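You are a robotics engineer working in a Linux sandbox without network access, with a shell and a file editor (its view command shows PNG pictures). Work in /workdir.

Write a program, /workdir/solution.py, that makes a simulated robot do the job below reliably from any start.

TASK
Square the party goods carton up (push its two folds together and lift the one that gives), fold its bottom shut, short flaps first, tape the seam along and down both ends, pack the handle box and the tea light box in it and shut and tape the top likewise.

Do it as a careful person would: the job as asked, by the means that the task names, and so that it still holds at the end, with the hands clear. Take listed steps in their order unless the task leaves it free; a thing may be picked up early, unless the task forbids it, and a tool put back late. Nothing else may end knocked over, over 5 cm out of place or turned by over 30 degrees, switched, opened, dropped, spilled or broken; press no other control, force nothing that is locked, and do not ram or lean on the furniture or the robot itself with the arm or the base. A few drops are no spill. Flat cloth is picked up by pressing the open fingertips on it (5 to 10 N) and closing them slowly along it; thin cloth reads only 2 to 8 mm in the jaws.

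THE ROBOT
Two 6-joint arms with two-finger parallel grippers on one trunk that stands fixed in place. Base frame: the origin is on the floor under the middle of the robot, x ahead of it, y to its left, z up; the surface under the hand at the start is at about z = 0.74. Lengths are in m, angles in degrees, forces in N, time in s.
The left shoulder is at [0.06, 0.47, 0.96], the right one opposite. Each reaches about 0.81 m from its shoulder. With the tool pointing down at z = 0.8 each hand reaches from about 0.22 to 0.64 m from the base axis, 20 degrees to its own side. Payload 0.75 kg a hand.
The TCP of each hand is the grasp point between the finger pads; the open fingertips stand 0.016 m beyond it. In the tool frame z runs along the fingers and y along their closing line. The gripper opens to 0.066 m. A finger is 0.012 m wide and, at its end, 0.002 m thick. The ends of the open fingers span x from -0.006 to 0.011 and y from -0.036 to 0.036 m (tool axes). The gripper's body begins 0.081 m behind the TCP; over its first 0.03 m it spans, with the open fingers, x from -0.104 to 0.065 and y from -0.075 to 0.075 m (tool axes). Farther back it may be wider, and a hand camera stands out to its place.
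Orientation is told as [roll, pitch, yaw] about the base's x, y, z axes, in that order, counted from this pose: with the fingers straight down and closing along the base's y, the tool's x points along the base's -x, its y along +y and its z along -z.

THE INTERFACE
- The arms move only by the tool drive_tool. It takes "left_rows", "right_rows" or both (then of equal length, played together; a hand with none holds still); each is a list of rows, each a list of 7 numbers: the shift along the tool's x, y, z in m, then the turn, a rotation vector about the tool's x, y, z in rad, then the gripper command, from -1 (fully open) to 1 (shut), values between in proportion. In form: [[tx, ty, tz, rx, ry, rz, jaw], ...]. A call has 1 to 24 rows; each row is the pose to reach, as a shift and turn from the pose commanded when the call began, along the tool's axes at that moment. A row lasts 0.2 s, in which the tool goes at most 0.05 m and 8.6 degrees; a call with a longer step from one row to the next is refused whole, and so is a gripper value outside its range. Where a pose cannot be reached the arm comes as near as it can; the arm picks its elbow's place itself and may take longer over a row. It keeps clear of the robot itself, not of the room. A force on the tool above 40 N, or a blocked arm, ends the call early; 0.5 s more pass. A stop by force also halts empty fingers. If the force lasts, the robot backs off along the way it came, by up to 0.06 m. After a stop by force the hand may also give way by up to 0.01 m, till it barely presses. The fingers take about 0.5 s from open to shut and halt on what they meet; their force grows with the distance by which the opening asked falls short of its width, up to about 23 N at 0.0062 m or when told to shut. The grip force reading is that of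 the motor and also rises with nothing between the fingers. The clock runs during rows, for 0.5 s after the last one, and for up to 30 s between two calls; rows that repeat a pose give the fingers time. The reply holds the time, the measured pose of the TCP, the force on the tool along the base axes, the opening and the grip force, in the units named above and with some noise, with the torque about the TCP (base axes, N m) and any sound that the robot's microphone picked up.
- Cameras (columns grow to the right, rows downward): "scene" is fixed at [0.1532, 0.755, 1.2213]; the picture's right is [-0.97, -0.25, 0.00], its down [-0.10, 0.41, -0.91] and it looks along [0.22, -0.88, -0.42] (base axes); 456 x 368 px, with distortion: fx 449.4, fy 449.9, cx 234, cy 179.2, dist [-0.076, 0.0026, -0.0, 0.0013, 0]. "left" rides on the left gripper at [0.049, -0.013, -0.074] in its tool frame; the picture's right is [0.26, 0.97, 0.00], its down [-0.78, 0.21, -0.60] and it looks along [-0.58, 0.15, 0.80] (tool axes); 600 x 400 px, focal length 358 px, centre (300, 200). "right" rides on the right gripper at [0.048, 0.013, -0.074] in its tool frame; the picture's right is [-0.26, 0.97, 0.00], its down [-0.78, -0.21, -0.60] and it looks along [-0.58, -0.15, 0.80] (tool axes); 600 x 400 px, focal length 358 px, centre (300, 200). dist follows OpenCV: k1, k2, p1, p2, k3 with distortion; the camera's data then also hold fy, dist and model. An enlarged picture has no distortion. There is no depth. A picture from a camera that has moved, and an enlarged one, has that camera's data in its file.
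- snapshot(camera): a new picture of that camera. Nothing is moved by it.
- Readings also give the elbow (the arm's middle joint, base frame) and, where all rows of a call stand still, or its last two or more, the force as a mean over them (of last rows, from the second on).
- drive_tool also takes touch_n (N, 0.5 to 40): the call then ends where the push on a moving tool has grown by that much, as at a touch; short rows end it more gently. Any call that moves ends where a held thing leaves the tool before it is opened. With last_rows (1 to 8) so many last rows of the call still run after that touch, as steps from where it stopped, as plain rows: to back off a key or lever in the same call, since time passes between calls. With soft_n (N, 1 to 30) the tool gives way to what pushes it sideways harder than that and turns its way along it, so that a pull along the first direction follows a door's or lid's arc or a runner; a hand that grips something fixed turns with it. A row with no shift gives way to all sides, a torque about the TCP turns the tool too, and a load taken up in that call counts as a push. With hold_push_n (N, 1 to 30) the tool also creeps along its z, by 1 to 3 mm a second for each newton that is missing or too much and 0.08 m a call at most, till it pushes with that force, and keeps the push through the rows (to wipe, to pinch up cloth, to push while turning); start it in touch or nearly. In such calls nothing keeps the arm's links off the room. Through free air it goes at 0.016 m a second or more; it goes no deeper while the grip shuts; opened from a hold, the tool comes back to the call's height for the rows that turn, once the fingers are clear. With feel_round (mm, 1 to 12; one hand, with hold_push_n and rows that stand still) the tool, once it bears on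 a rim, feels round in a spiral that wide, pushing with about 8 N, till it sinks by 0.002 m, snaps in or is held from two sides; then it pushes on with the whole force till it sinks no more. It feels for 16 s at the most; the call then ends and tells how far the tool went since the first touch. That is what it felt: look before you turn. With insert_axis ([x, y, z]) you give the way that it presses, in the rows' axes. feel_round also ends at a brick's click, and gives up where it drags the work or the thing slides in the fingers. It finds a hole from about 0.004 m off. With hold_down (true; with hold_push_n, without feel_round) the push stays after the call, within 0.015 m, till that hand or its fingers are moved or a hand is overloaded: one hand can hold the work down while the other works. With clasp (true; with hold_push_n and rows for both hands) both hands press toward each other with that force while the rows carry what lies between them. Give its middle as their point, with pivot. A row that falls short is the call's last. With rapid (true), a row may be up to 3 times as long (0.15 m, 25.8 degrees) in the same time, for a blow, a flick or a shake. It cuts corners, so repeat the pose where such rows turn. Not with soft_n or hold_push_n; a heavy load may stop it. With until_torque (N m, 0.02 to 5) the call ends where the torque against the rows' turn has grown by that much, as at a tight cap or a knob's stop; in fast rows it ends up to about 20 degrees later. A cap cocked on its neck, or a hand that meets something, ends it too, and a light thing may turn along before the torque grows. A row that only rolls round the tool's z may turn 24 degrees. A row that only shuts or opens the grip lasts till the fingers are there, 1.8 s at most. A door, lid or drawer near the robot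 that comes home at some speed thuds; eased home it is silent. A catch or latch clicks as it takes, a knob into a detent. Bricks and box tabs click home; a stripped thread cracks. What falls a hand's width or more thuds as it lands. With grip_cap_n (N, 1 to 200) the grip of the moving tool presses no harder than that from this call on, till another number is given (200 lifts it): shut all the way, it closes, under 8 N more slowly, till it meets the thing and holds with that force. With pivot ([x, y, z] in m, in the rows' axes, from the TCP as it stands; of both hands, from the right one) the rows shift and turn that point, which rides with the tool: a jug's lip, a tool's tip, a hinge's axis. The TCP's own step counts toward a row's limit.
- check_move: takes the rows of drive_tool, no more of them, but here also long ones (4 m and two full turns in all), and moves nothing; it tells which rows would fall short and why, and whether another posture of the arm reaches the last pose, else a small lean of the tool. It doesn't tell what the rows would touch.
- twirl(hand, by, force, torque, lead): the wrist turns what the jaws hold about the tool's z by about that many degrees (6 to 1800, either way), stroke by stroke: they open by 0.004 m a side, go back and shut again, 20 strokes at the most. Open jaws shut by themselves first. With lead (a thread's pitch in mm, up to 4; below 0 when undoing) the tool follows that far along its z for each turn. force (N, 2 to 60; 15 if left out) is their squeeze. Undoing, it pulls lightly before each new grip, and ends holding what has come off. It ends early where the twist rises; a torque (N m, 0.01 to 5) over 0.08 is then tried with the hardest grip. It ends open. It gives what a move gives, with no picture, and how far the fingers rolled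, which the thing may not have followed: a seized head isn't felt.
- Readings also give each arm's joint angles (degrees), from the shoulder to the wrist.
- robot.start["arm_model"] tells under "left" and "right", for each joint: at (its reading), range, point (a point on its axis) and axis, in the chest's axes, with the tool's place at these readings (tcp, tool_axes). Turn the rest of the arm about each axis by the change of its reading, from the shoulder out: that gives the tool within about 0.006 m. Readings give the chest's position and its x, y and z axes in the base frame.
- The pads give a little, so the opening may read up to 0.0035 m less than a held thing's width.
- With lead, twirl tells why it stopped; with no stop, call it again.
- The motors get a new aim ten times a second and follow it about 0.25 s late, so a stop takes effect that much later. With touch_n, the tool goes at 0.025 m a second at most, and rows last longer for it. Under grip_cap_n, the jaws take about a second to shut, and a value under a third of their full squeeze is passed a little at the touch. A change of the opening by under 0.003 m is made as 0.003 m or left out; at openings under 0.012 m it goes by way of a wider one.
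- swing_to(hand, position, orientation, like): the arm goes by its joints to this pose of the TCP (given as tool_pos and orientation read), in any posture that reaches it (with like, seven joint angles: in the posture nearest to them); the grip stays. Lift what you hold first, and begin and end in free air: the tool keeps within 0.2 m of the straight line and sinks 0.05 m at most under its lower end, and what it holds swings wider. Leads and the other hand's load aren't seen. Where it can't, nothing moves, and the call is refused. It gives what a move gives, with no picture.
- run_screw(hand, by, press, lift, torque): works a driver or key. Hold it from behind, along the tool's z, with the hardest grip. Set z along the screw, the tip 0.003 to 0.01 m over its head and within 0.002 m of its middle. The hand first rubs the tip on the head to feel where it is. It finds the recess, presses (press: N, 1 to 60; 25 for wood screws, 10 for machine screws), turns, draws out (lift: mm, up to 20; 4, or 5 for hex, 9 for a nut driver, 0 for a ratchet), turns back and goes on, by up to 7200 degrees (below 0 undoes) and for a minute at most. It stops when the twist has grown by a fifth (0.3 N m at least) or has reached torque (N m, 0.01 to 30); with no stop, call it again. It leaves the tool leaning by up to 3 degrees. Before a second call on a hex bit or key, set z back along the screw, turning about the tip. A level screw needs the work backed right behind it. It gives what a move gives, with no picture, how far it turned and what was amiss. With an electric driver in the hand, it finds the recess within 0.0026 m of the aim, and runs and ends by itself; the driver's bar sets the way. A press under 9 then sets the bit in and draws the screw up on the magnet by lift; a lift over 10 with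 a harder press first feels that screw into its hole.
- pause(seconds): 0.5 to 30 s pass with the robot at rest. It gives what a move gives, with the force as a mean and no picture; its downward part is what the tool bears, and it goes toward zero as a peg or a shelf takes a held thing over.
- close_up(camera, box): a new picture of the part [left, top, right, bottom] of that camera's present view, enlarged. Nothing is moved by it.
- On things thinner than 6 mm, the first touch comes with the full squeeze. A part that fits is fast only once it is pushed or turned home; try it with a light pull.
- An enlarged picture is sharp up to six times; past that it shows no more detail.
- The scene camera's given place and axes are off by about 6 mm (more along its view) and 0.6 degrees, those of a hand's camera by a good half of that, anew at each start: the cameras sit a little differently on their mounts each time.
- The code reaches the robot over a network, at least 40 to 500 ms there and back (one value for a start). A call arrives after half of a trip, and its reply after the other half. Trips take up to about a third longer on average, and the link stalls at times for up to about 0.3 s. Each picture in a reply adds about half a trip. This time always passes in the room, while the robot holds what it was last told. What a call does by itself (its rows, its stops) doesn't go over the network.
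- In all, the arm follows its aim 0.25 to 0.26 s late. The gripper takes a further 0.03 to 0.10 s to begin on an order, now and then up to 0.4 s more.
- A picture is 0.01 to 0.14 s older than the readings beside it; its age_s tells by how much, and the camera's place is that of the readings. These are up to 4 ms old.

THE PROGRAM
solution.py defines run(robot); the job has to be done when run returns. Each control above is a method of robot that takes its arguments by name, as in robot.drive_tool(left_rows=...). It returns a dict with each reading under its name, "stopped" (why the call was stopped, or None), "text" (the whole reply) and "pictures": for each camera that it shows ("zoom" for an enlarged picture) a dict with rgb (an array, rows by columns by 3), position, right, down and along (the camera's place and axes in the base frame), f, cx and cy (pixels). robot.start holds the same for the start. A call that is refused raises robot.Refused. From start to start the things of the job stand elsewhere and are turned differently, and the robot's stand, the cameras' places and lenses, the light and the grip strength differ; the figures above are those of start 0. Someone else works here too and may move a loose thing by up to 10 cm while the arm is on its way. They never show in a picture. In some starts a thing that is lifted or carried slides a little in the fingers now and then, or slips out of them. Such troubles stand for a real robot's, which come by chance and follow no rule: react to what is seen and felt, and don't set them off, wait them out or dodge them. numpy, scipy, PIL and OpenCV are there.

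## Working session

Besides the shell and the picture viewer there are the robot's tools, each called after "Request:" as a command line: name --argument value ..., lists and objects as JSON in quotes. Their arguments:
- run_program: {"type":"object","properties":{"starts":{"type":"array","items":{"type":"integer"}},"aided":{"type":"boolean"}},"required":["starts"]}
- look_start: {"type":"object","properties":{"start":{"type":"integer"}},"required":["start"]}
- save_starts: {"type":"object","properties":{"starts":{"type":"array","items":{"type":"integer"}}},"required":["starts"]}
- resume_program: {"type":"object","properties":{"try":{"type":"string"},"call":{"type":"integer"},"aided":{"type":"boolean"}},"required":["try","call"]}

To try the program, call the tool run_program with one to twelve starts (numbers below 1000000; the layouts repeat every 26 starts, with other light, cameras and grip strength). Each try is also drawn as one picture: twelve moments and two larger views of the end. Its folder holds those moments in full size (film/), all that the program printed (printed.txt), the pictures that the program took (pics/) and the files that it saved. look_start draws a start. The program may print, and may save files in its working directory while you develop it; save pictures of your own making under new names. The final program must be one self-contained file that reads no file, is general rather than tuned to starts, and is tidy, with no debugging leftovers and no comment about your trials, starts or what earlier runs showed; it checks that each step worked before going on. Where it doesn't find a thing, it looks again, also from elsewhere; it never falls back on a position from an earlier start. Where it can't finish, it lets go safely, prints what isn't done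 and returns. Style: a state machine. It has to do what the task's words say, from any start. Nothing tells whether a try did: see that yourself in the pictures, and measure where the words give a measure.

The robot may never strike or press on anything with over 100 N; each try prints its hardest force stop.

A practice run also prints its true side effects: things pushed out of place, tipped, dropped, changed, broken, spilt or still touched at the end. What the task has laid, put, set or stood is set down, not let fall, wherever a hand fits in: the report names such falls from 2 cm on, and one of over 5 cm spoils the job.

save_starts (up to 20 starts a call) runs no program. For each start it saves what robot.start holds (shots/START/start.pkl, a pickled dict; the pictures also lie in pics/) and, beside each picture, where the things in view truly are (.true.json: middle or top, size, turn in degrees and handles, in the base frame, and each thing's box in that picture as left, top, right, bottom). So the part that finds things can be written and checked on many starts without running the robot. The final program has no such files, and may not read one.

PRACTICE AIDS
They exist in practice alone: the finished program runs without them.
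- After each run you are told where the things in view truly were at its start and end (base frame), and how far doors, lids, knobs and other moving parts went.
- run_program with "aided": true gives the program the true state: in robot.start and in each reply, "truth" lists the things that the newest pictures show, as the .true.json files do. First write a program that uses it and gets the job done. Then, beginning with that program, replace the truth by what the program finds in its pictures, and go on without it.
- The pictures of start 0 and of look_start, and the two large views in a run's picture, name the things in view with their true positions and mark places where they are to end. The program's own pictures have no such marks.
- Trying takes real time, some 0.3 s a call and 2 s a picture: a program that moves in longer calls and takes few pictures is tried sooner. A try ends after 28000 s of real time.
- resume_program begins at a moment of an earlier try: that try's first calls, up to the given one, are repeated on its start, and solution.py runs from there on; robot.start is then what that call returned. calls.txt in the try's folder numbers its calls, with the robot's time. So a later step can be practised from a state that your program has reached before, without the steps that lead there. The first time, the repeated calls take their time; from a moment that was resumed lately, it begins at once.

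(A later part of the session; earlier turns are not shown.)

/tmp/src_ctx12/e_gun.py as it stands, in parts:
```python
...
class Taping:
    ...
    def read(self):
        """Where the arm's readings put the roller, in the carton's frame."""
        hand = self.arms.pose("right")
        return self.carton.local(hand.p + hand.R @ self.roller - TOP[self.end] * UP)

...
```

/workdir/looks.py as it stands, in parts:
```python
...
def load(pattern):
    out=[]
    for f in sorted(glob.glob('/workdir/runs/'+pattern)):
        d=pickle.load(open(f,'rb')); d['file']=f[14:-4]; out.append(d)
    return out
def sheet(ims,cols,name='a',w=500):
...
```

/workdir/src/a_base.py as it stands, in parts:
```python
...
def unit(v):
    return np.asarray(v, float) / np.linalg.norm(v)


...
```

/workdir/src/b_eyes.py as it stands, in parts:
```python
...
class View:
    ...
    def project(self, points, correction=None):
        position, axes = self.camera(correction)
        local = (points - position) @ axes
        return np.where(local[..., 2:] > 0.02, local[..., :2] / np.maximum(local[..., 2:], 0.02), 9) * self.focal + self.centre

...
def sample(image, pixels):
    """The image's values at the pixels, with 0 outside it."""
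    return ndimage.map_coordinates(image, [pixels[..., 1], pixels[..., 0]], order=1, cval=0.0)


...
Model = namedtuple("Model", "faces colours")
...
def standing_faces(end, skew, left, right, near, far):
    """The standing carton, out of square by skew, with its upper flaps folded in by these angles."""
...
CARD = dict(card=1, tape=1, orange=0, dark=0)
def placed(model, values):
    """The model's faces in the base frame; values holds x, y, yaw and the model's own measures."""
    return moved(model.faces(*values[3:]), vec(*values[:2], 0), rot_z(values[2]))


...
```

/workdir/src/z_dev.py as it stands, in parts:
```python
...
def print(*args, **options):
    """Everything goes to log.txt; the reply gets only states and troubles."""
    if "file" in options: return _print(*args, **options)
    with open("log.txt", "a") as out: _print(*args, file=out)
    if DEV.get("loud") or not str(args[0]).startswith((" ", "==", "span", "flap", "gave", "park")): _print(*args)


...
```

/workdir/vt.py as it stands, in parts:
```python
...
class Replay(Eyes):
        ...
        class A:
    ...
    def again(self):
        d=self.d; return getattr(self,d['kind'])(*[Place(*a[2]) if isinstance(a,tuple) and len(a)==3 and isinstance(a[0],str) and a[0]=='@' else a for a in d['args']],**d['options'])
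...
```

```bash
cd /workdir; grep " pack:\|release:" runs/109_start19/trace.txt | cut -c1-150; grep -n "def pack(self, carton" -A26 solution.py | cut -c1-60 | head -5;  grep " pack:\|release:" runs/104_start14/trace.txt | cut -c1-150; ls runs/109_start19/pics | sed -n '1,400p' | tr '\n' ' ' | cut -c1-3000
```

```text
[386] pack:1307 l (378 242 988) d(-2 4 -9) F(1 0 -7) w54   
[387] pack:1308 l (394 -51 993) d(-2 1 -4) F(-10 16 -6) w54   
[388] pack:1309 l (395 -52 996) d(-2 -0 -5) F(-10 12 -6) w54   
[389] pack:1311 l (412 -50 868) d(0 2 -16) F(8 -12 -2) w54   
[390] pack:1312 l (407 -47 869) d(-1 6 -25) F(-0 0 -7) w54   
[391] pack:1312 l (410 -50 884) d(-0 5 -20) F(-1 2 -6) w54   
[392] pack:1312 l (410 -53 885) d(1 3 -14) F(3 -3 -2) w54   
[393] pack:1312 l (409 -52 879) d(1 2 -14) F(7 -12 -1) w54   
[394] pack:1313 l (410 -55 815) d(2 -1 2) F(2 -1 2) w54   
[395] pack:1314 l (412 -56 771) d(4 -2 12) F(-4 7 11) w54   
[396] release:1272 l (412 -53 761) d(4 1 2) F(-0 2 3) w66   
[397] pack:1317 l (408 -48 870) d(-0 6 -23) F(0 -0 -5) w66   
[398] pack:1318 l (394 -50 992) d(-1 2 -5) F(-7 13 -6) w66   
[426] pack:1307 l (396 239 992) d(1 1 -5) F(7 -3 -1) w44   
[427] pack:1308 l (408 -52 993) d(-2 1 -4) F(-9 13 -6) w44   
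[428] pack:1309 l (411 -52 998) d(-2 1 -4) F(-5 8 -4) w44   
[429] pack:1311 l (372 -53 888) d(7 2 9) F(-8 12 7) w44   
[430] pack:1312 l (373 -54 887) d(16 2 21) F(8 -9 18) w44   
[431] pack:1312 l (371 -56 886) d(22 2 32) F(9 -8 24) w44   
[432] pack:1312 l (371 -57 885) d(29 -0 43) F(9 -8 32) w44   
[433] pack:1312 l (373 -58 885) d(37 -2 53) F(-7 9 -1) w44 stopped in row 2 (left hand): the force on the tool passed its limit at 40 N (the readings 
[438] release:1272 l (484 251 746) d(-0 -4 4) F(3 -1 3) w66   
[467] pack:1307 l (394 238 993) d(0 -1 -4) F(7 -5 -1) w45   
[468] pack:1308 l (409 -51 999) d(-1 0 2) F(-10 14 -6) w45   
[469] pack:1309 l (410 -51 998) d(-1 -0 2) F(-9 15 -5) w45   
[470] pack:1311 l (366 -55 880) d(3 -1 10) F(-10 12 3) w45   
[471] pack:1312 l (361 -56 871) d(1 -2 8) F(2 -2 3) w45   
[472] pack:1312 l (363 -54 869) d(1 -2 5) F(-4 4 0) w45   
[473] pack:1312 l (362 -53 869) d(1 -2 2) F(-1 1 -0) w45   
[474] pack:1312 l (361 -52 869) d(-1 0 -1) F(-9 12 -2) w45   
[475] pack:1313 l (360 -57 799) d(-2 -4 8) F(1 -2 3) w45   
[476] pack:1314 l (365 -65 781) d(2 -13 35) F(-10 14 24) w44   
[477] release:1272 l (361 -71 783) d(-1 -18 37) F(-7 8 22) w63   
[478] pack:1317 l (358 -50 854) d(-4 2 -16) F(0 -2 -6) w65   
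[479] pack:1318 l (409 -51 1000) d(-1 -0 3) F(-10 14 -6) w65   
1296:    def pack(self, carton, lean):
1297-        """Lowers the held box into the carton, leaning
1298-        arms = self.arms
1299-        floor = self.height + 2 * BOARD + BOX_SIZES[sel
1300-
[328] pack:1253 l (396 235 988) d(-3 1 -9) F(0 -1 -5) w54   
[329] pack:1254 l (393 -55 996) d(1 1 -1) F(-9 14 -6) w54   
[330] pack:1257 l (405 -53 862) d(0 3 -17) F(9 -14 -3) w54   
[331] pack:1258 l (404 -53 869) d(-1 6 -23) F(3 -4 -6) w54   
[332] pack:1258 l (405 -57 883) d(-1 5 -19) F(0 -0 -6) w54   
[333] pack:1258 l (405 -58 884) d(-0 2 -14) F(4 -8 -1) w54   
[334] pack:1258 l (404 -57 878) d(-1 1 -15) F(8 -14 -3) w54   
[335] pack:1259 l (425 -64 851) d(19 -6 38) F(2 -1 20) w54   
[336] pack:1260 l (415 -69 760) d(9 -11 36) F(-4 8 12) w56   
[337] release:1218 l (416 -70 760) d(10 -12 36) F(-5 9 13) w66   
[338] pack:1263 l (405 -54 873) d(-1 4 -19) F(1 -2 -5) w66   
[339] pack:1264 l (391 -58 996) d(-1 -2 -1) F(-9 13 -5) w66   
[363] pack:1253 l (411 238 992) d(2 0 -5) F(8 -4 -1) w44   
[364] pack:1254 l (403 -52 997) d(-1 0 0) F(-9 14 -6) w44   
[365] pack:1257 l (358 -52 871) d(1 -1 0) F(-8 10 -1) w44   
[366] pack:1259 l (358 -52 795) d(1 -1 4) F(1 -2 3) w44   
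[367] pack:1260 l (364 -63 787) d(7 -12 39) F(-9 14 30) w44   
[368] release:1218 l (361 -69 788) d(4 -18 40) F(-0 -0 28) w64   
[369] pack:1263 l (356 -51 854) d(-1 0 -16) F(1 -1 -4) w66   
[370] pack:1264 l (404 -51 997) d(-1 1 -0) F(-9 12 -4) w66   
000_left.json 000_left.png 000_right.json 000_right.png 000_scene.json 000_scene.png 002_right.json 002_right.png 003_scene.json 003_scene.png 006_left.json 006_left.png 007_right.json 007_right.png 008_scene.json 008_scene.png 011_left.json 011_left.png 012_right.json 012_right.png 013_scene.json 013_scene.png 023_left.json 023_left.png 025_right.json 025_right.png 026_scene.json 026_scene.png 057_left.json 057_left.png 058_right.json 058_right.png 059_scene.json 059_scene.png 074_left.json 074_left.png 075_right.json 075_right.png 077_scene.json 077_scene.png 079_left.json 079_left.png 080_right.json 080_right.png 081_scene.json 081_scene.png 095_left.json 095_left.png 096_right.json 096_right.png 097_scene.json 097_scene.png 099_left.json 099_left.png 100_right.json 100_right.png 101_scene.json 101_scene.png 115_left.json 115_left.png 116_right.json 116_right.png 117_scene.json 117_scene.png 119_left.json 119_left.png 120_right.json 120_right.png 121_scene.json 121_scene.png 134_left.json 134_left.png 135_right.json 135_right.png 136_scene.json 136_scene.png 138_left.json 138_left.png 139_right.json 139_right.png 140_scene.json 140_scene.png 157_left.json 157_left.png 158_right.json 158_right.png 159_scene.json 159_scene.png 161_left.json 161_left.png 162_right.json 162_right.png 163_scene.json 163_scene.png 175_left.json 175_left.png 176_right.json 176_right.png 177_scene.json 177_scene.png 189_left.json 189_left.png 190_right.json 190_right.png 191_scene.json 191_scene.png 204_left.json 204_left.png 205_right.json 205_right.png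 206_scene.json 206_scene.png 208_left.json 208_left.png 209_right.json 209_right.png 210_scene.json 210_scene.png 219_left.json 219_left.png 221_right.json 221_right.png 222_scene.json 222_scene.png 238_right.json 238_right.png 239_scene.json 239_scene.png 241_right.json 241_right.png 242_scene.json 242_scene.png 248_right.json 248_right.png 252_right.json 252_right.png 266_left.json 266_left.png 267_scene.json 267_scene.png 269_left.json 269_left.png 270_scene.json 270_scene.png 296_left.json 296_left.png 298_left.json 298_left.png 300_left.json 300_left.png 302_left.json 302_left.png 304_left.json 304_left.png 307_left.json 307_left.png 309_left.json 309_left.png 351_left.json 351_left.png 362_right.json 362_right.png 363_scene.json 363_scene.png 366_left.json 366_left.png 367_right.json 367_right.png 368_scene.json 368_scene.png 382_left.json 382_left.png 383_right.json 383_right.png 384_scene.json 384_scene.png 393_left.json 393_left.png 394_right.json 394_right.png 395_scene.json 395_scene.png 405_left.json 405_left.png 406_right.json 406_right.png 407_scene.json 407_scene.png 409_left.json 409_left.png 410_right.json 410_right.png 411_scene.json 411_scene.png 413_left.json 413_left.png 414_scene.json 414_scene.png 418_left.json 418_left.png 421_left.json 421_left.png 442_left.json 442_left.png 445_left.json 445_left.png 446_right.json 446_right.png 447_scene.json 447_scene.png 449_left.json 449_left.png 450_scen
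```

```bash
cd /workdir; cat looks.py vt.py; python3 - <<'EOF'
import sys; sys.path.insert(0,'/workdir')
from looks import *
import pickle
ims=[]
for f in ("109_start19/look_161_standing","109_start19/look_175_standing","109_start19/look_544_standing","109_start19/look_616_standing"):
    d=pickle.load(open("/workdir/runs/%s.pkl"%f,"rb"))
    for c in ("left","right","scene"): ims.append((d["pictures"][c]["rgb"],f[-16:]+c))
sheet(ims,3,w=420)
EOF
```

```text
import glob,pickle,sys,numpy as np
from PIL import Image, ImageDraw
def load(pattern):
    out=[]
    for f in sorted(glob.glob('/workdir/runs/'+pattern)):
        d=pickle.load(open(f,'rb')); d['file']=f[14:-4]; out.append(d)
    return out
def sheet(ims,cols,name='a',w=500):
    ims=[(Image.fromarray(np.ascontiguousarray(i).astype(np.uint8)).convert('RGB'),t) for i,t in ims]
    ims=[(i.resize((w,int(i.height*w/i.width)),Image.LANCZOS),t) for i,t in ims]
    h=max(i.height for i,_ in ims)
    W=Image.new('RGB',(w*cols,h*((len(ims)+cols-1)//cols)))
    for k,(i,t) in enumerate(ims):
        ImageDraw.Draw(i).text((3,3),t,fill=(255,255,0)); W.paste(i,((k%cols)*w,(k//cols)*h))
    W.save('/workdir/view/%s.png'%name)
import sys,time; sys.path.insert(0,'/workdir')
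from looks import *
exec(open('/workdir/src/a_base.py').read()+open('/workdir/src/b_eyes.py').read())
np.set_printoptions(precision=3,suppress=True,linewidth=200)
def views_of(d,cams=('left','right','scene')):
    return [View(d['pictures'][c], vec(*d['hands'][c][0]) if c!='scene' else None) for c in cams if c in d['pictures']]
PAL=dict(mat=(0,160,0),card=(200,160,110),tape=(255,200,0),orange=(255,80,0),purple=(170,0,255),blue=(0,90,255),light=(255,255,255),dark=(40,40,40))
def classes(v): return sum(s[...,None]*np.array(PAL[k]) for k,s in v.shares.items())
def overlay(v,model,values,corr,crop=True):
    faces=placed(model,values); edges=edge_spots(faces,np.ptp(faces[:, 0], axis=0).max()/60)
    keep,n,off,sharp=find_outline(v,v.evidence(model.colours),faces,edges,corr,6)
    px=v.project(spots(faces,edges[0][keep],edges[1][keep]),corr)
    im=cv2.resize(np.clip((v.rgb/255)**0.7*255,0,255).astype(np.uint8),None,fx=3,fy=3,interpolation=cv2.INTER_CUBIC)
    for p,o,s in zip(px,off,sharp):
        cv2.circle(im,tuple(int(x) for x in p*3+1.5),2,(0,255,255) if s and abs(o)<2.5 else (255,0,0) if abs(o)>=2.5 else (255,255,255),-1)
    if crop and len(px):
        c=(px.min(0)+px.max(0))/2*3; h=max(np.ptp(px,axis=0).max()*3*0.6,90)
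        im=cv2.getRectSubPix(im,(int(2*h),int(1.6*h)),tuple(float(x) for x in c))
    return im
def true_standing(d,near):
    t=d['truth']
    if 'carton' not in d['fresh'] or 'carton back wall' not in d['fresh']: return None
    c=(vec(*t['carton']['centre'])+vec(*t['carton back wall']['centre']))/2
    return vec(c[0],c[1],near+wrap(t['carton']['yaw']-near,180))
class Replay(Eyes):
    def __init__(self,d):
        class A:
            def pose(s,h): return Pose(*d['hands'][h])
            def width(s,h): return d['hands'][h][2]
            def call(s,tool,camera): return dict(pictures=d['pictures'])
        Eyes.__init__(self,A()); self.d=d; self.last=[]
        if 'mounts' in d: self.mounts=copy.deepcopy(d['mounts'])
    def look(self,cameras=('left','right','scene')): self.V=Eyes.look(self,[c for c in cameras if c in self.d['pictures']]); return self.V
    def locate(self,name,model,views,starts,slack=(0.03,0.03,12),least=0,**k):
        F=[fit(model,views,s,vec(*slack),**k) for s in starts]; i=int(np.argmax([f.support for f in F])); self.all=F
        self.last.append((model,views,starts[i],F[i])); return F[i]
    def again(self):
        d=self.d; return getattr(self,d['kind'])(*[Place(*a[2]) if isinstance(a,tuple) and len(a)==3 and isinstance(a[0],str) and a[0]=='@' else a for a in d['args']],**d['options'])
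    def info(self,i=-1):
        m,V,s,f=self.last[i]
        return 'sup %.2f %s spr %s rot %s sw %s ds %s'%(f.support,[int(x) for x in f.edges],(f.spread[:3]*(1e3,1e3,1)).round(1),np.degrees(np.linalg.norm(f.corrections[:,:3],axis=1)).round(1),f.corrections[:,6].round(1),((f.values-s)[:3]*(1e3,1e3,1)).round(0))
    def pics(self,i=-1):
        m,V,s,f=self.last[i]; return [(overlay(v,m,f.values,c),self.d['file']) for v,c in zip(V,f.corrections)]
def err(p,t,period=360): return '%5.1f %5.1f %5.1f'%((p[0]-t[0])*1e3,(p[1]-t[1])*1e3,wrap(p[2]-t[2],period))
def true_gun(d):
    if 'blue tape gun' not in d['truth']: return (0,0,0)
    g=d['truth']['blue tape gun']; return (*Place(*g["handles"][0][:2], g["yaw"]).point(0.13, 0.0265)[:2], g["yaw"])
def true_of(d,n,add=0): t=d['truth'][n]; return (*t['centre'][:2],t['yaw']+add)
def true_roller(d):
    g = d['truth']["blue tape gun"]; hand = Pose(*d['hands']['right'])
    h = vec(*g["handles"][0]); dd = unit(vec(*g["centre"]) - h)
    y = -unit(hand.R[:, 1] - dd * (hand.R[:, 1] @ dd)); a = math.degrees(math.atan2(0.017, 0.0935))
    return h + 0.235 * (dd * cosd(a) - y * sind(a)) - 0.0335 * (y * cosd(a) + dd * sind(a))
```

View /workdir/view/a.png

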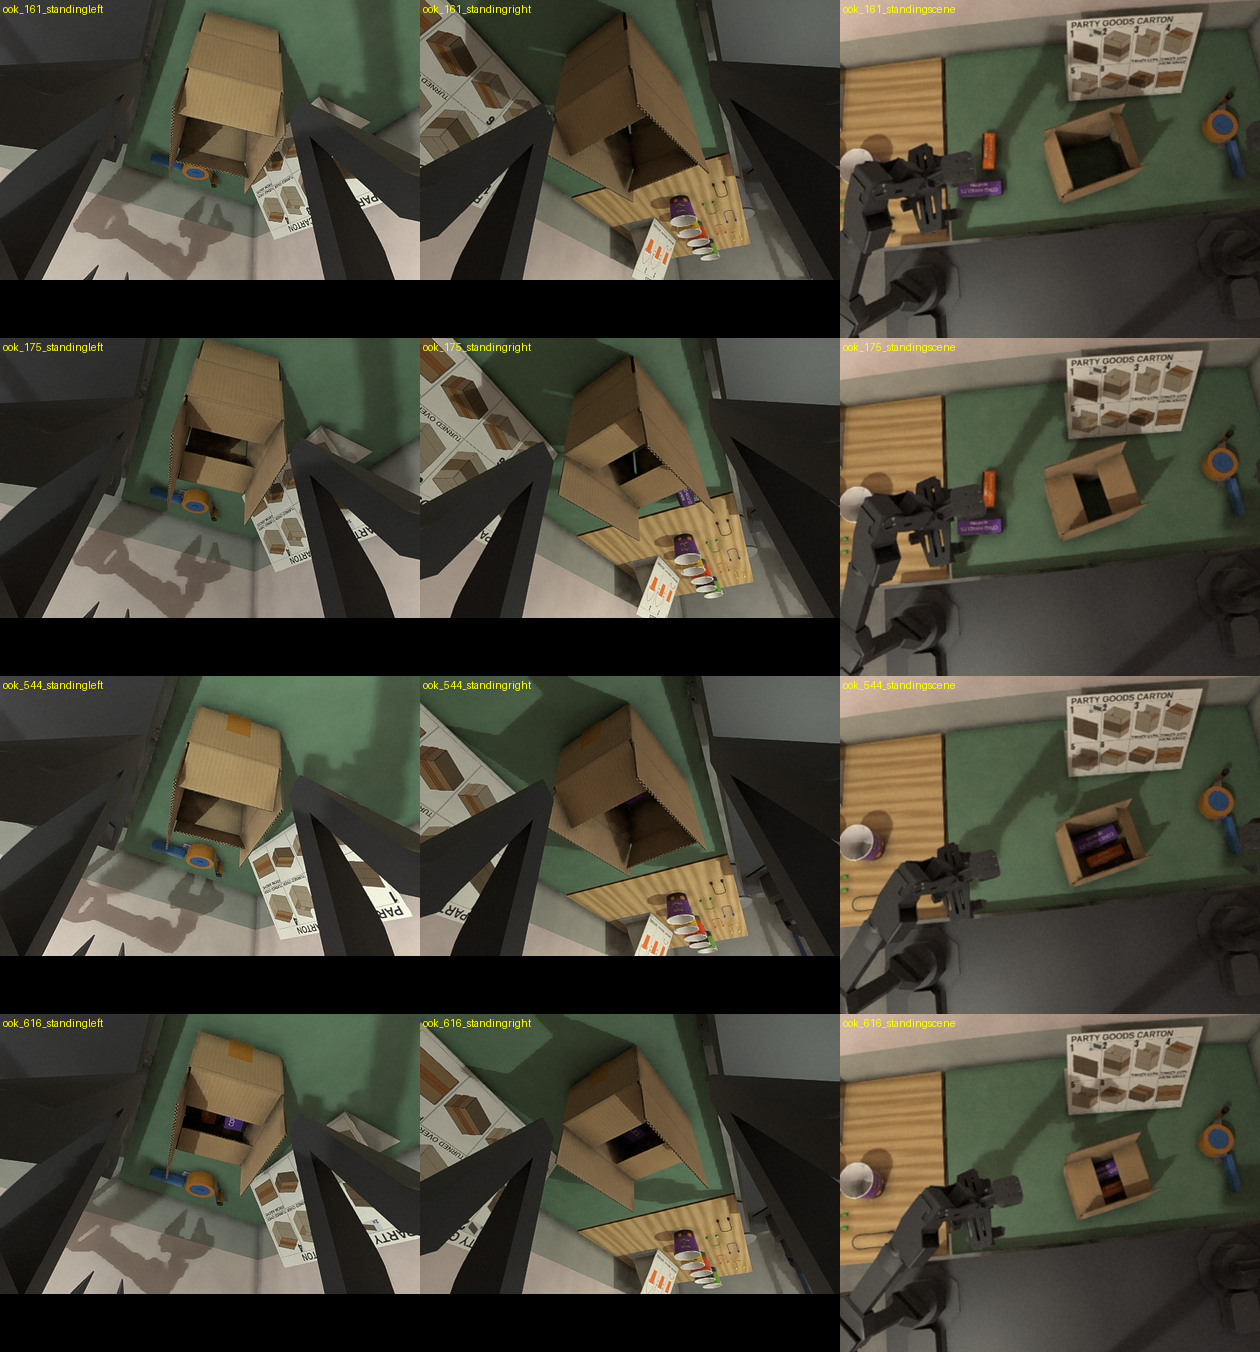

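```bash
cd /workdir; cat > /tmp/t2.py <<'EOF'
exec(open('/workdir/vt.py').read())
def flap_angle(found, views, end, which):
    """The angle at which a flap's free edge falls on the strongest steps of colour in the views."""
    levels = [np.log(view.rgb.astype(np.float32) + 8) for view in views]
    model = Model(lambda *own: standing_faces(end, *own), CARD)
    def strength(angle):
        values = found.values.copy(); values[4 + which] = angle
        hinge, length, flap = placed(model, values)[4 * which - 7]
        points = hinge + flap + np.linspace(0.2, 0.8, 12)[:, None] * length
        total = []
        for view, level, correction in zip(views, levels, found.corrections):
            pixels = view.project(points, correction)
            across = 2.5 * unit((pixels[-1] - pixels[0])[::-1] * (1, -1))
            step = [np.median(sample(level[..., c], pixels + across) - sample(level[..., c], pixels - across)) for c in range(3)]
            total.append(min(np.linalg.norm(step), 0.7))
        return total
    S = np.array([strength(a) for a in range(-6, 115, 3)])
    s = S.sum(1); best = s.argmax(); A=np.arange(-6,115,3)
    return A[best], s[best], s[np.abs(A-A[best])>20].max(), S[best]
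for d in load('1[01][0-9]_*/look_*_standing.pkl'):
    r=Replay(d)
    end=d['args'][1]
    if (90,90) in d['args'][2] or (90,50) in d['args'][2]: continue
    if 'carton' not in d['truth']: continue
    try: res=r.again()
    except Exception as e: print(d['file'],e); continue
    m,V,s,f=r.last[-1]
    if f.support<0.65: continue
    t=[d['truth'].get('carton %s %s flap'%(k,end),{}).get('now') if 'carton %s %s flap'%(k,end) in d['fresh'] else None for k in ('left','right')]
    if end=='top': t=t[::-1]
    print(d['file'][:22],end[0],'yaw %.0f'%f.values[2],'true',t,'fit',f.values[4:6].round(),*['| %d %.2f/%.2f %s'%(a,b,c,e.round(1)) for a,b,c,e in (flap_angle(f,V,end,w) for w in (0,1))])
EOF
python3 /tmp/t2.py
```

```text
103_start14/look_297_s t yaw 170 true [0.6, 0.2] fit [0. 3.] | 0 1.70/0.44 [0.3 0.7 0.7] | 6 2.10/0.65 [0.7 0.7 0.7]
103_start14/look_308_s t yaw 89 true [0.5, 0.2] fit [11.  6.] | 0 1.58/0.99 [0.2 0.7 0.7] | 6 1.43/1.02 [0.7 0.  0.7]
103_start14/look_312_s t yaw 88 true [0.5, 0.2] fit [8. 6.] | 0 1.63/1.10 [0.2 0.7 0.7] | 6 1.41/1.02 [0.7 0.  0.7]
104_start14/look_313_s t yaw 89 true [0.5, 0.2] fit [9. 6.] | 0 1.69/1.05 [0.3 0.7 0.7] | 6 1.43/1.07 [0.7 0.  0.7]
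104_start14/look_347_s t yaw 89 true [0.5, 0.2] fit [12.  6.] | 99 1.66/1.65 [0.7 0.5 0.5] | 6 1.43/1.10 [0.7 0.  0.7]
104_start14/look_378_s t yaw 90 true [0.5, 0.2] fit [7. 5.] | -3 1.64/1.48 [0.2 0.7 0.7] | 6 1.42/1.22 [0.7 0.  0.7]
104_start14/look_391_s t yaw 88 true [24.1, 32.7] fit [29. 37.] | 30 1.47/0.99 [0.1 0.7 0.7] | 60 1.69/1.58 [0.7 0.7 0.3]
104_start14/look_405_s t yaw 88 true [93.3, 88.8] fit [97. 99.] | 93 2.10/1.32 [0.7 0.7 0.7] | 90 2.10/1.12 [0.7 0.7 0.7]
104_start14/look_409_s t yaw 88 true [93.3, 88.8] fit [95. 98.] | 93 2.10/1.47 [0.7 0.7 0.7] | 90 2.10/1.15 [0.7 0.7 0.7]
104_start14/look_421_s t yaw 165 true [93.2, 88.8] fit [95. 96.] | 78 1.56/0.83 [0.5 0.4 0.7] | 93 1.45/0.98 [0.7 0.1 0.7]
104_start14/look_433_s t yaw 165 true [93.2, 88.7] fit [95. 96.] | 87 1.97/1.09 [0.7 0.6 0.7] | 90 1.45/0.81 [0.6 0.1 0.7]
105_start7/look_073_st b yaw 95 true [-0.0, 0.0] fit [3. 2.] | -3 2.10/0.90 [0.7 0.7 0.7] | 0 1.47/0.94 [0.7 0.1 0.7]
105_start7/look_086_st b yaw 152 true [1.7, 1.8] fit [3. 4.] | 0 2.10/0.97 [0.7 0.7 0.7] | 3 1.99/0.78 [0.7 0.6 0.7]
105_start7/look_091_st b yaw 152 true [1.7, 1.8] fit [1. 8.] | 0 1.46/0.78 [0.7 0.1 0.7] | 6 1.55/0.80 [0.7 0.1 0.7]
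105_start7/look_096_st b yaw 152 true [1.7, 1.8] fit [1. 9.] | 0 1.49/0.82 [0.7 0.1 0.7] | 6 1.49/0.78 [0.7 0.1 0.7]
106_start7/look_076_st b yaw 95 true [-0.0, 0.0] fit [3. 2.] | -3 2.10/0.99 [0.7 0.7 0.7] | 0 1.67/0.81 [0.7 0.3 0.7]
107_start7/look_076_st b yaw 95 true [-0.0, 0.0] fit [3. 2.] | -3 2.10/0.98 [0.7 0.7 0.7] | 0 1.50/1.00 [0.7 0.1 0.7]
107_start7/look_103_st b yaw 90 true [-1.4, 0.2] fit [2. 0.] | -3 2.10/0.88 [0.7 0.7 0.7] | 0 1.68/0.85 [0.7 0.3 0.7]
108_start7/look_076_st b yaw 95 true [-0.0, 0.0] fit [3. 2.] | -3 2.10/0.98 [0.7 0.7 0.7] | 0 1.55/1.00 [0.7 0.1 0.7]
108_start7/look_109_st b yaw 91 true [4.9, 6.0] fit [9. 6.] | 6 1.84/0.88 [0.4 0.7 0.7] | 6 1.63/1.18 [0.4 0.6 0.7]
109_start0/look_116_st b yaw 92 true [-0.0, 0.0] fit [0. 4.] | 0 1.24/0.75 [0.7 0.4 0.2] | -3 1.18/0.78 [0.1 0.7 0.3]
109_start0/look_130_st b yaw 92 true [4.4, 6.5] fit [-12.   7.] | 3 1.13/0.82 [0.2 0.7 0.2] | 6 1.14/0.81 [0.6 0.3 0.2]
109_start0/look_134_st b yaw 92 true [4.4, 6.5] fit [39.  8.] | 3 1.06/0.81 [0.3 0.6 0.2] | 9 1.64/0.83 [0.7 0.7 0.3]
109_start19/look_114_s b yaw 85 true [0.1, -0.0] fit [-0. -0.] | -3 1.54/0.44 [0.1 0.7 0.7] | 0 1.31/0.79 [0.6 0.  0.7]
109_start19/look_131_s b yaw 95 true [3.4, 5.4] fit [2. 5.] | 0 2.10/0.95 [0.7 0.7 0.7] | 6 1.65/0.81 [0.7 0.3 0.7]
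109_start19/look_135_s b yaw 95 true [3.4, 5.4] fit [18.  5.] | 0 2.10/0.90 [0.7 0.7 0.7] | 6 1.64/0.83 [0.7 0.2 0.7]
109_start19/look_148_s b yaw 100 true [21.9, 32.9] fit [30. 14.] | 21 2.10/0.78 [0.7 0.7 0.7] | 39 1.73/1.54 [0.4 0.6 0.7]
109_start19/look_161_s b yaw 104 true [22.5, 34.9] fit [28. 37.] | 21 1.84/0.87 [0.4 0.7 0.7] | 60 1.59/1.32 [0.7 0.7 0.2]
109_start19/look_175_s b yaw 103 true [102.3, 102.2] fit [83. 86.] | 102 2.10/1.79 [0.7 0.7 0.7] | 102 2.10/0.86 [0.7 0.7 0.7]
109_start19/look_179_s b yaw 103 true [102.3, 102.2] fit [90. 87.] | 102 2.10/1.69 [0.7 0.7 0.7] | 102 2.10/0.87 [0.7 0.7 0.7]
109_start19/look_190_s b yaw 169 true [97.4, 97.7] fit [90. 85.] | 93 1.45/0.85 [0.7 0.1 0.7] | 24 1.04/0.98 [0.  0.3 0.7]
109_start19/look_344_s t yaw 162 true [-0.0, -0.5] fit [-0.  1.] | 0 2.10/0.62 [0.7 0.7 0.7] | 3 1.90/0.66 [0.6 0.6 0.7]
109_start19/look_355_s t yaw 93 true [-0.0, -0.5] fit [10.  3.] | 6 1.41/1.22 [0.  0.7 0.7] | -3 1.49/0.85 [0.1 0.7 0.7]
109_start19/look_367_s t yaw 93 true [-0.0, -0.5] fit [2. 3.] | 3 1.44/1.20 [0.  0.7 0.7] | 3 1.42/0.98 [0.7 0.  0.7]
109_start19/look_371_s t yaw 93 true [-0.0, -0.5] fit [1. 3.] | 6 1.44/1.09 [0.  0.7 0.7] | 3 1.41/0.93 [0.7 0.  0.7]
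109_start19/look_406_s t yaw 93 true [-0.0, -0.5] fit [2. 3.] | 3 1.46/1.20 [0.1 0.7 0.7] | 3 1.46/0.96 [0.7 0.1 0.7]
109_start19/look_451_s t yaw 93 true [-0.0, -0.5] fit [2. 3.] | 3 1.42/1.15 [0.  0.7 0.7] | 3 1.42/0.99 [0.7 0.  0.7]
109_start19/look_487_s t yaw 92 true [-0.0, -0.5] fit [1. 3.] | 6 1.46/1.29 [0.1 0.7 0.7] | 3 1.41/0.86 [0.7 0.  0.7]
109_start19/look_501_s t yaw 95 true [3.2, 5.8] fit [0. 8.] | 90 1.43/1.41 [0.7 0.2 0.5] | 54 1.29/1.02 [0.1 0.5 0.7]
109_start19/look_505_s t yaw 94 true [3.2, 5.8] fit [ 0. 10.] | 6 1.43/1.32 [0.  0.7 0.7] | 12 1.30/1.03 [0.7 0.  0.6]
109_start19/look_518_s t yaw 99 true [18.0, 37.0] fit [21. 43.] | 24 1.52/1.34 [0.1 0.7 0.7] | 60 2.06/1.52 [0.7 0.7 0.7]
109_start19/look_531_s t yaw 101 true [18.6, 38.0] fit [21. 44.] | 24 1.57/1.38 [0.2 0.7 0.7] | 45 2.10/1.14 [0.7 0.7 0.7]
109_start19/look_544_s t yaw 103 true [19.3, 38.9] fit [21. 45.] | 24 1.61/1.06 [0.2 0.7 0.7] | 45 2.10/1.23 [0.7 0.7 0.7]
109_start19/look_557_s t yaw 105 true [19.9, 39.5] fit [21. 45.] | 24 1.59/0.86 [0.2 0.7 0.7] | 45 2.10/1.46 [0.7 0.7 0.7]
109_start19/look_570_s t yaw 106 true [20.6, 39.7] fit [22. 46.] | 24 1.55/0.84 [0.1 0.7 0.7] | 48 2.10/1.42 [0.7 0.7 0.7]
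109_start19/look_583_s t yaw 108 true [21.2, 40.1] fit [22. 46.] | 24 1.60/0.77 [0.2 0.7 0.7] | 63 2.10/0.86 [0.7 0.7 0.7]
109_start19/look_601_s t yaw 103 true [84.3, 88.6] fit [54. 41.] | 87 2.10/1.64 [0.7 0.7 0.7] | 93 1.57/1.01 [0.7 0.2 0.7]
109_start19/look_616_s t yaw 102 true [88.3, 90.0] fit [53. 45.] | 90 2.10/1.41 [0.7 0.7 0.7] | 93 1.62/0.88 [0.2 0.7 0.7]
109_start3/look_118_st b yaw 93 true [0.0, 0.1] fit [2. 4.] | 0 1.56/0.82 [0.7 0.5 0.3] | -3 1.25/0.80 [0.4 0.5 0.4]
109_start3/look_132_st b yaw 92 true [6.5, 5.9] fit [3. 7.] | 6 1.08/0.85 [0.3 0.6 0.2] | 3 1.41/0.76 [0.4 0.5 0.5]
109_start3/look_136_st b yaw 92 true [6.5, 5.9] fit [4. 7.] | 6 1.16/0.83 [0.3 0.7 0.2] | 3 1.38/0.81 [0.2 0.6 0.6]
109_start7/look_080_st b yaw 96 true [0.0, -0.0] fit [3. 2.] | 0 2.10/0.82 [0.7 0.7 0.7] | 0 1.75/1.02 [0.7 0.4 0.7]
109_start7/look_094_st b yaw 93 true [4.0, 5.7] fit [9. 6.] | 6 2.10/0.84 [0.7 0.7 0.7] | 9 1.98/0.93 [0.7 0.6 0.7]
109_start7/look_111_st b yaw 92 true [1.2, 4.3] fit [6. 4.] | 0 1.57/0.84 [0.2 0.7 0.7] | 6 1.78/0.96 [0.7 0.4 0.7]
109_start7/look_115_st b yaw 92 true [1.2, 4.3] fit [6. 4.] | 0 1.75/0.91 [0.4 0.7 0.7] | 3 1.94/0.98 [0.5 0.7 0.7]
109_start7/look_128_st b yaw 128 true [2.7, 7.5] fit [ 2. 10.] | 0 2.10/0.89 [0.7 0.7 0.7] | 9 1.48/1.04 [0.6 0.2 0.7]
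109_start7/look_133_st b yaw 129 true [2.7, 7.5] fit [ 4. 10.] | 0 2.10/0.91 [0.7 0.7 0.7] | 9 1.48/0.80 [0.7 0.1 0.7]
109_start7/look_138_st b yaw 129 true [2.7, 7.5] fit [ 4. 10.] | 0 2.10/0.81 [0.7 0.7 0.7] | 12 1.43/0.76 [0.6 0.1 0.7]
110_start7/look_117_st b yaw 92 true [1.2, 4.3] fit [6. 4.] | 0 1.90/0.92 [0.5 0.7 0.7] | 3 2.05/0.94 [0.7 0.7 0.7]
111_start7/look_082_st b yaw 96 true [0.0, -0.0] fit [3. 2.] | -3 2.10/0.88 [0.7 0.7 0.7] | 0 1.45/0.87 [0.7 0.  0.7]
111_start7/look_117_st b yaw 91 true [30.2, 31.3] fit [34. 32.] | 30 2.10/1.24 [0.7 0.7 0.7] | 57 1.58/1.25 [0.7 0.7 0.2]
```

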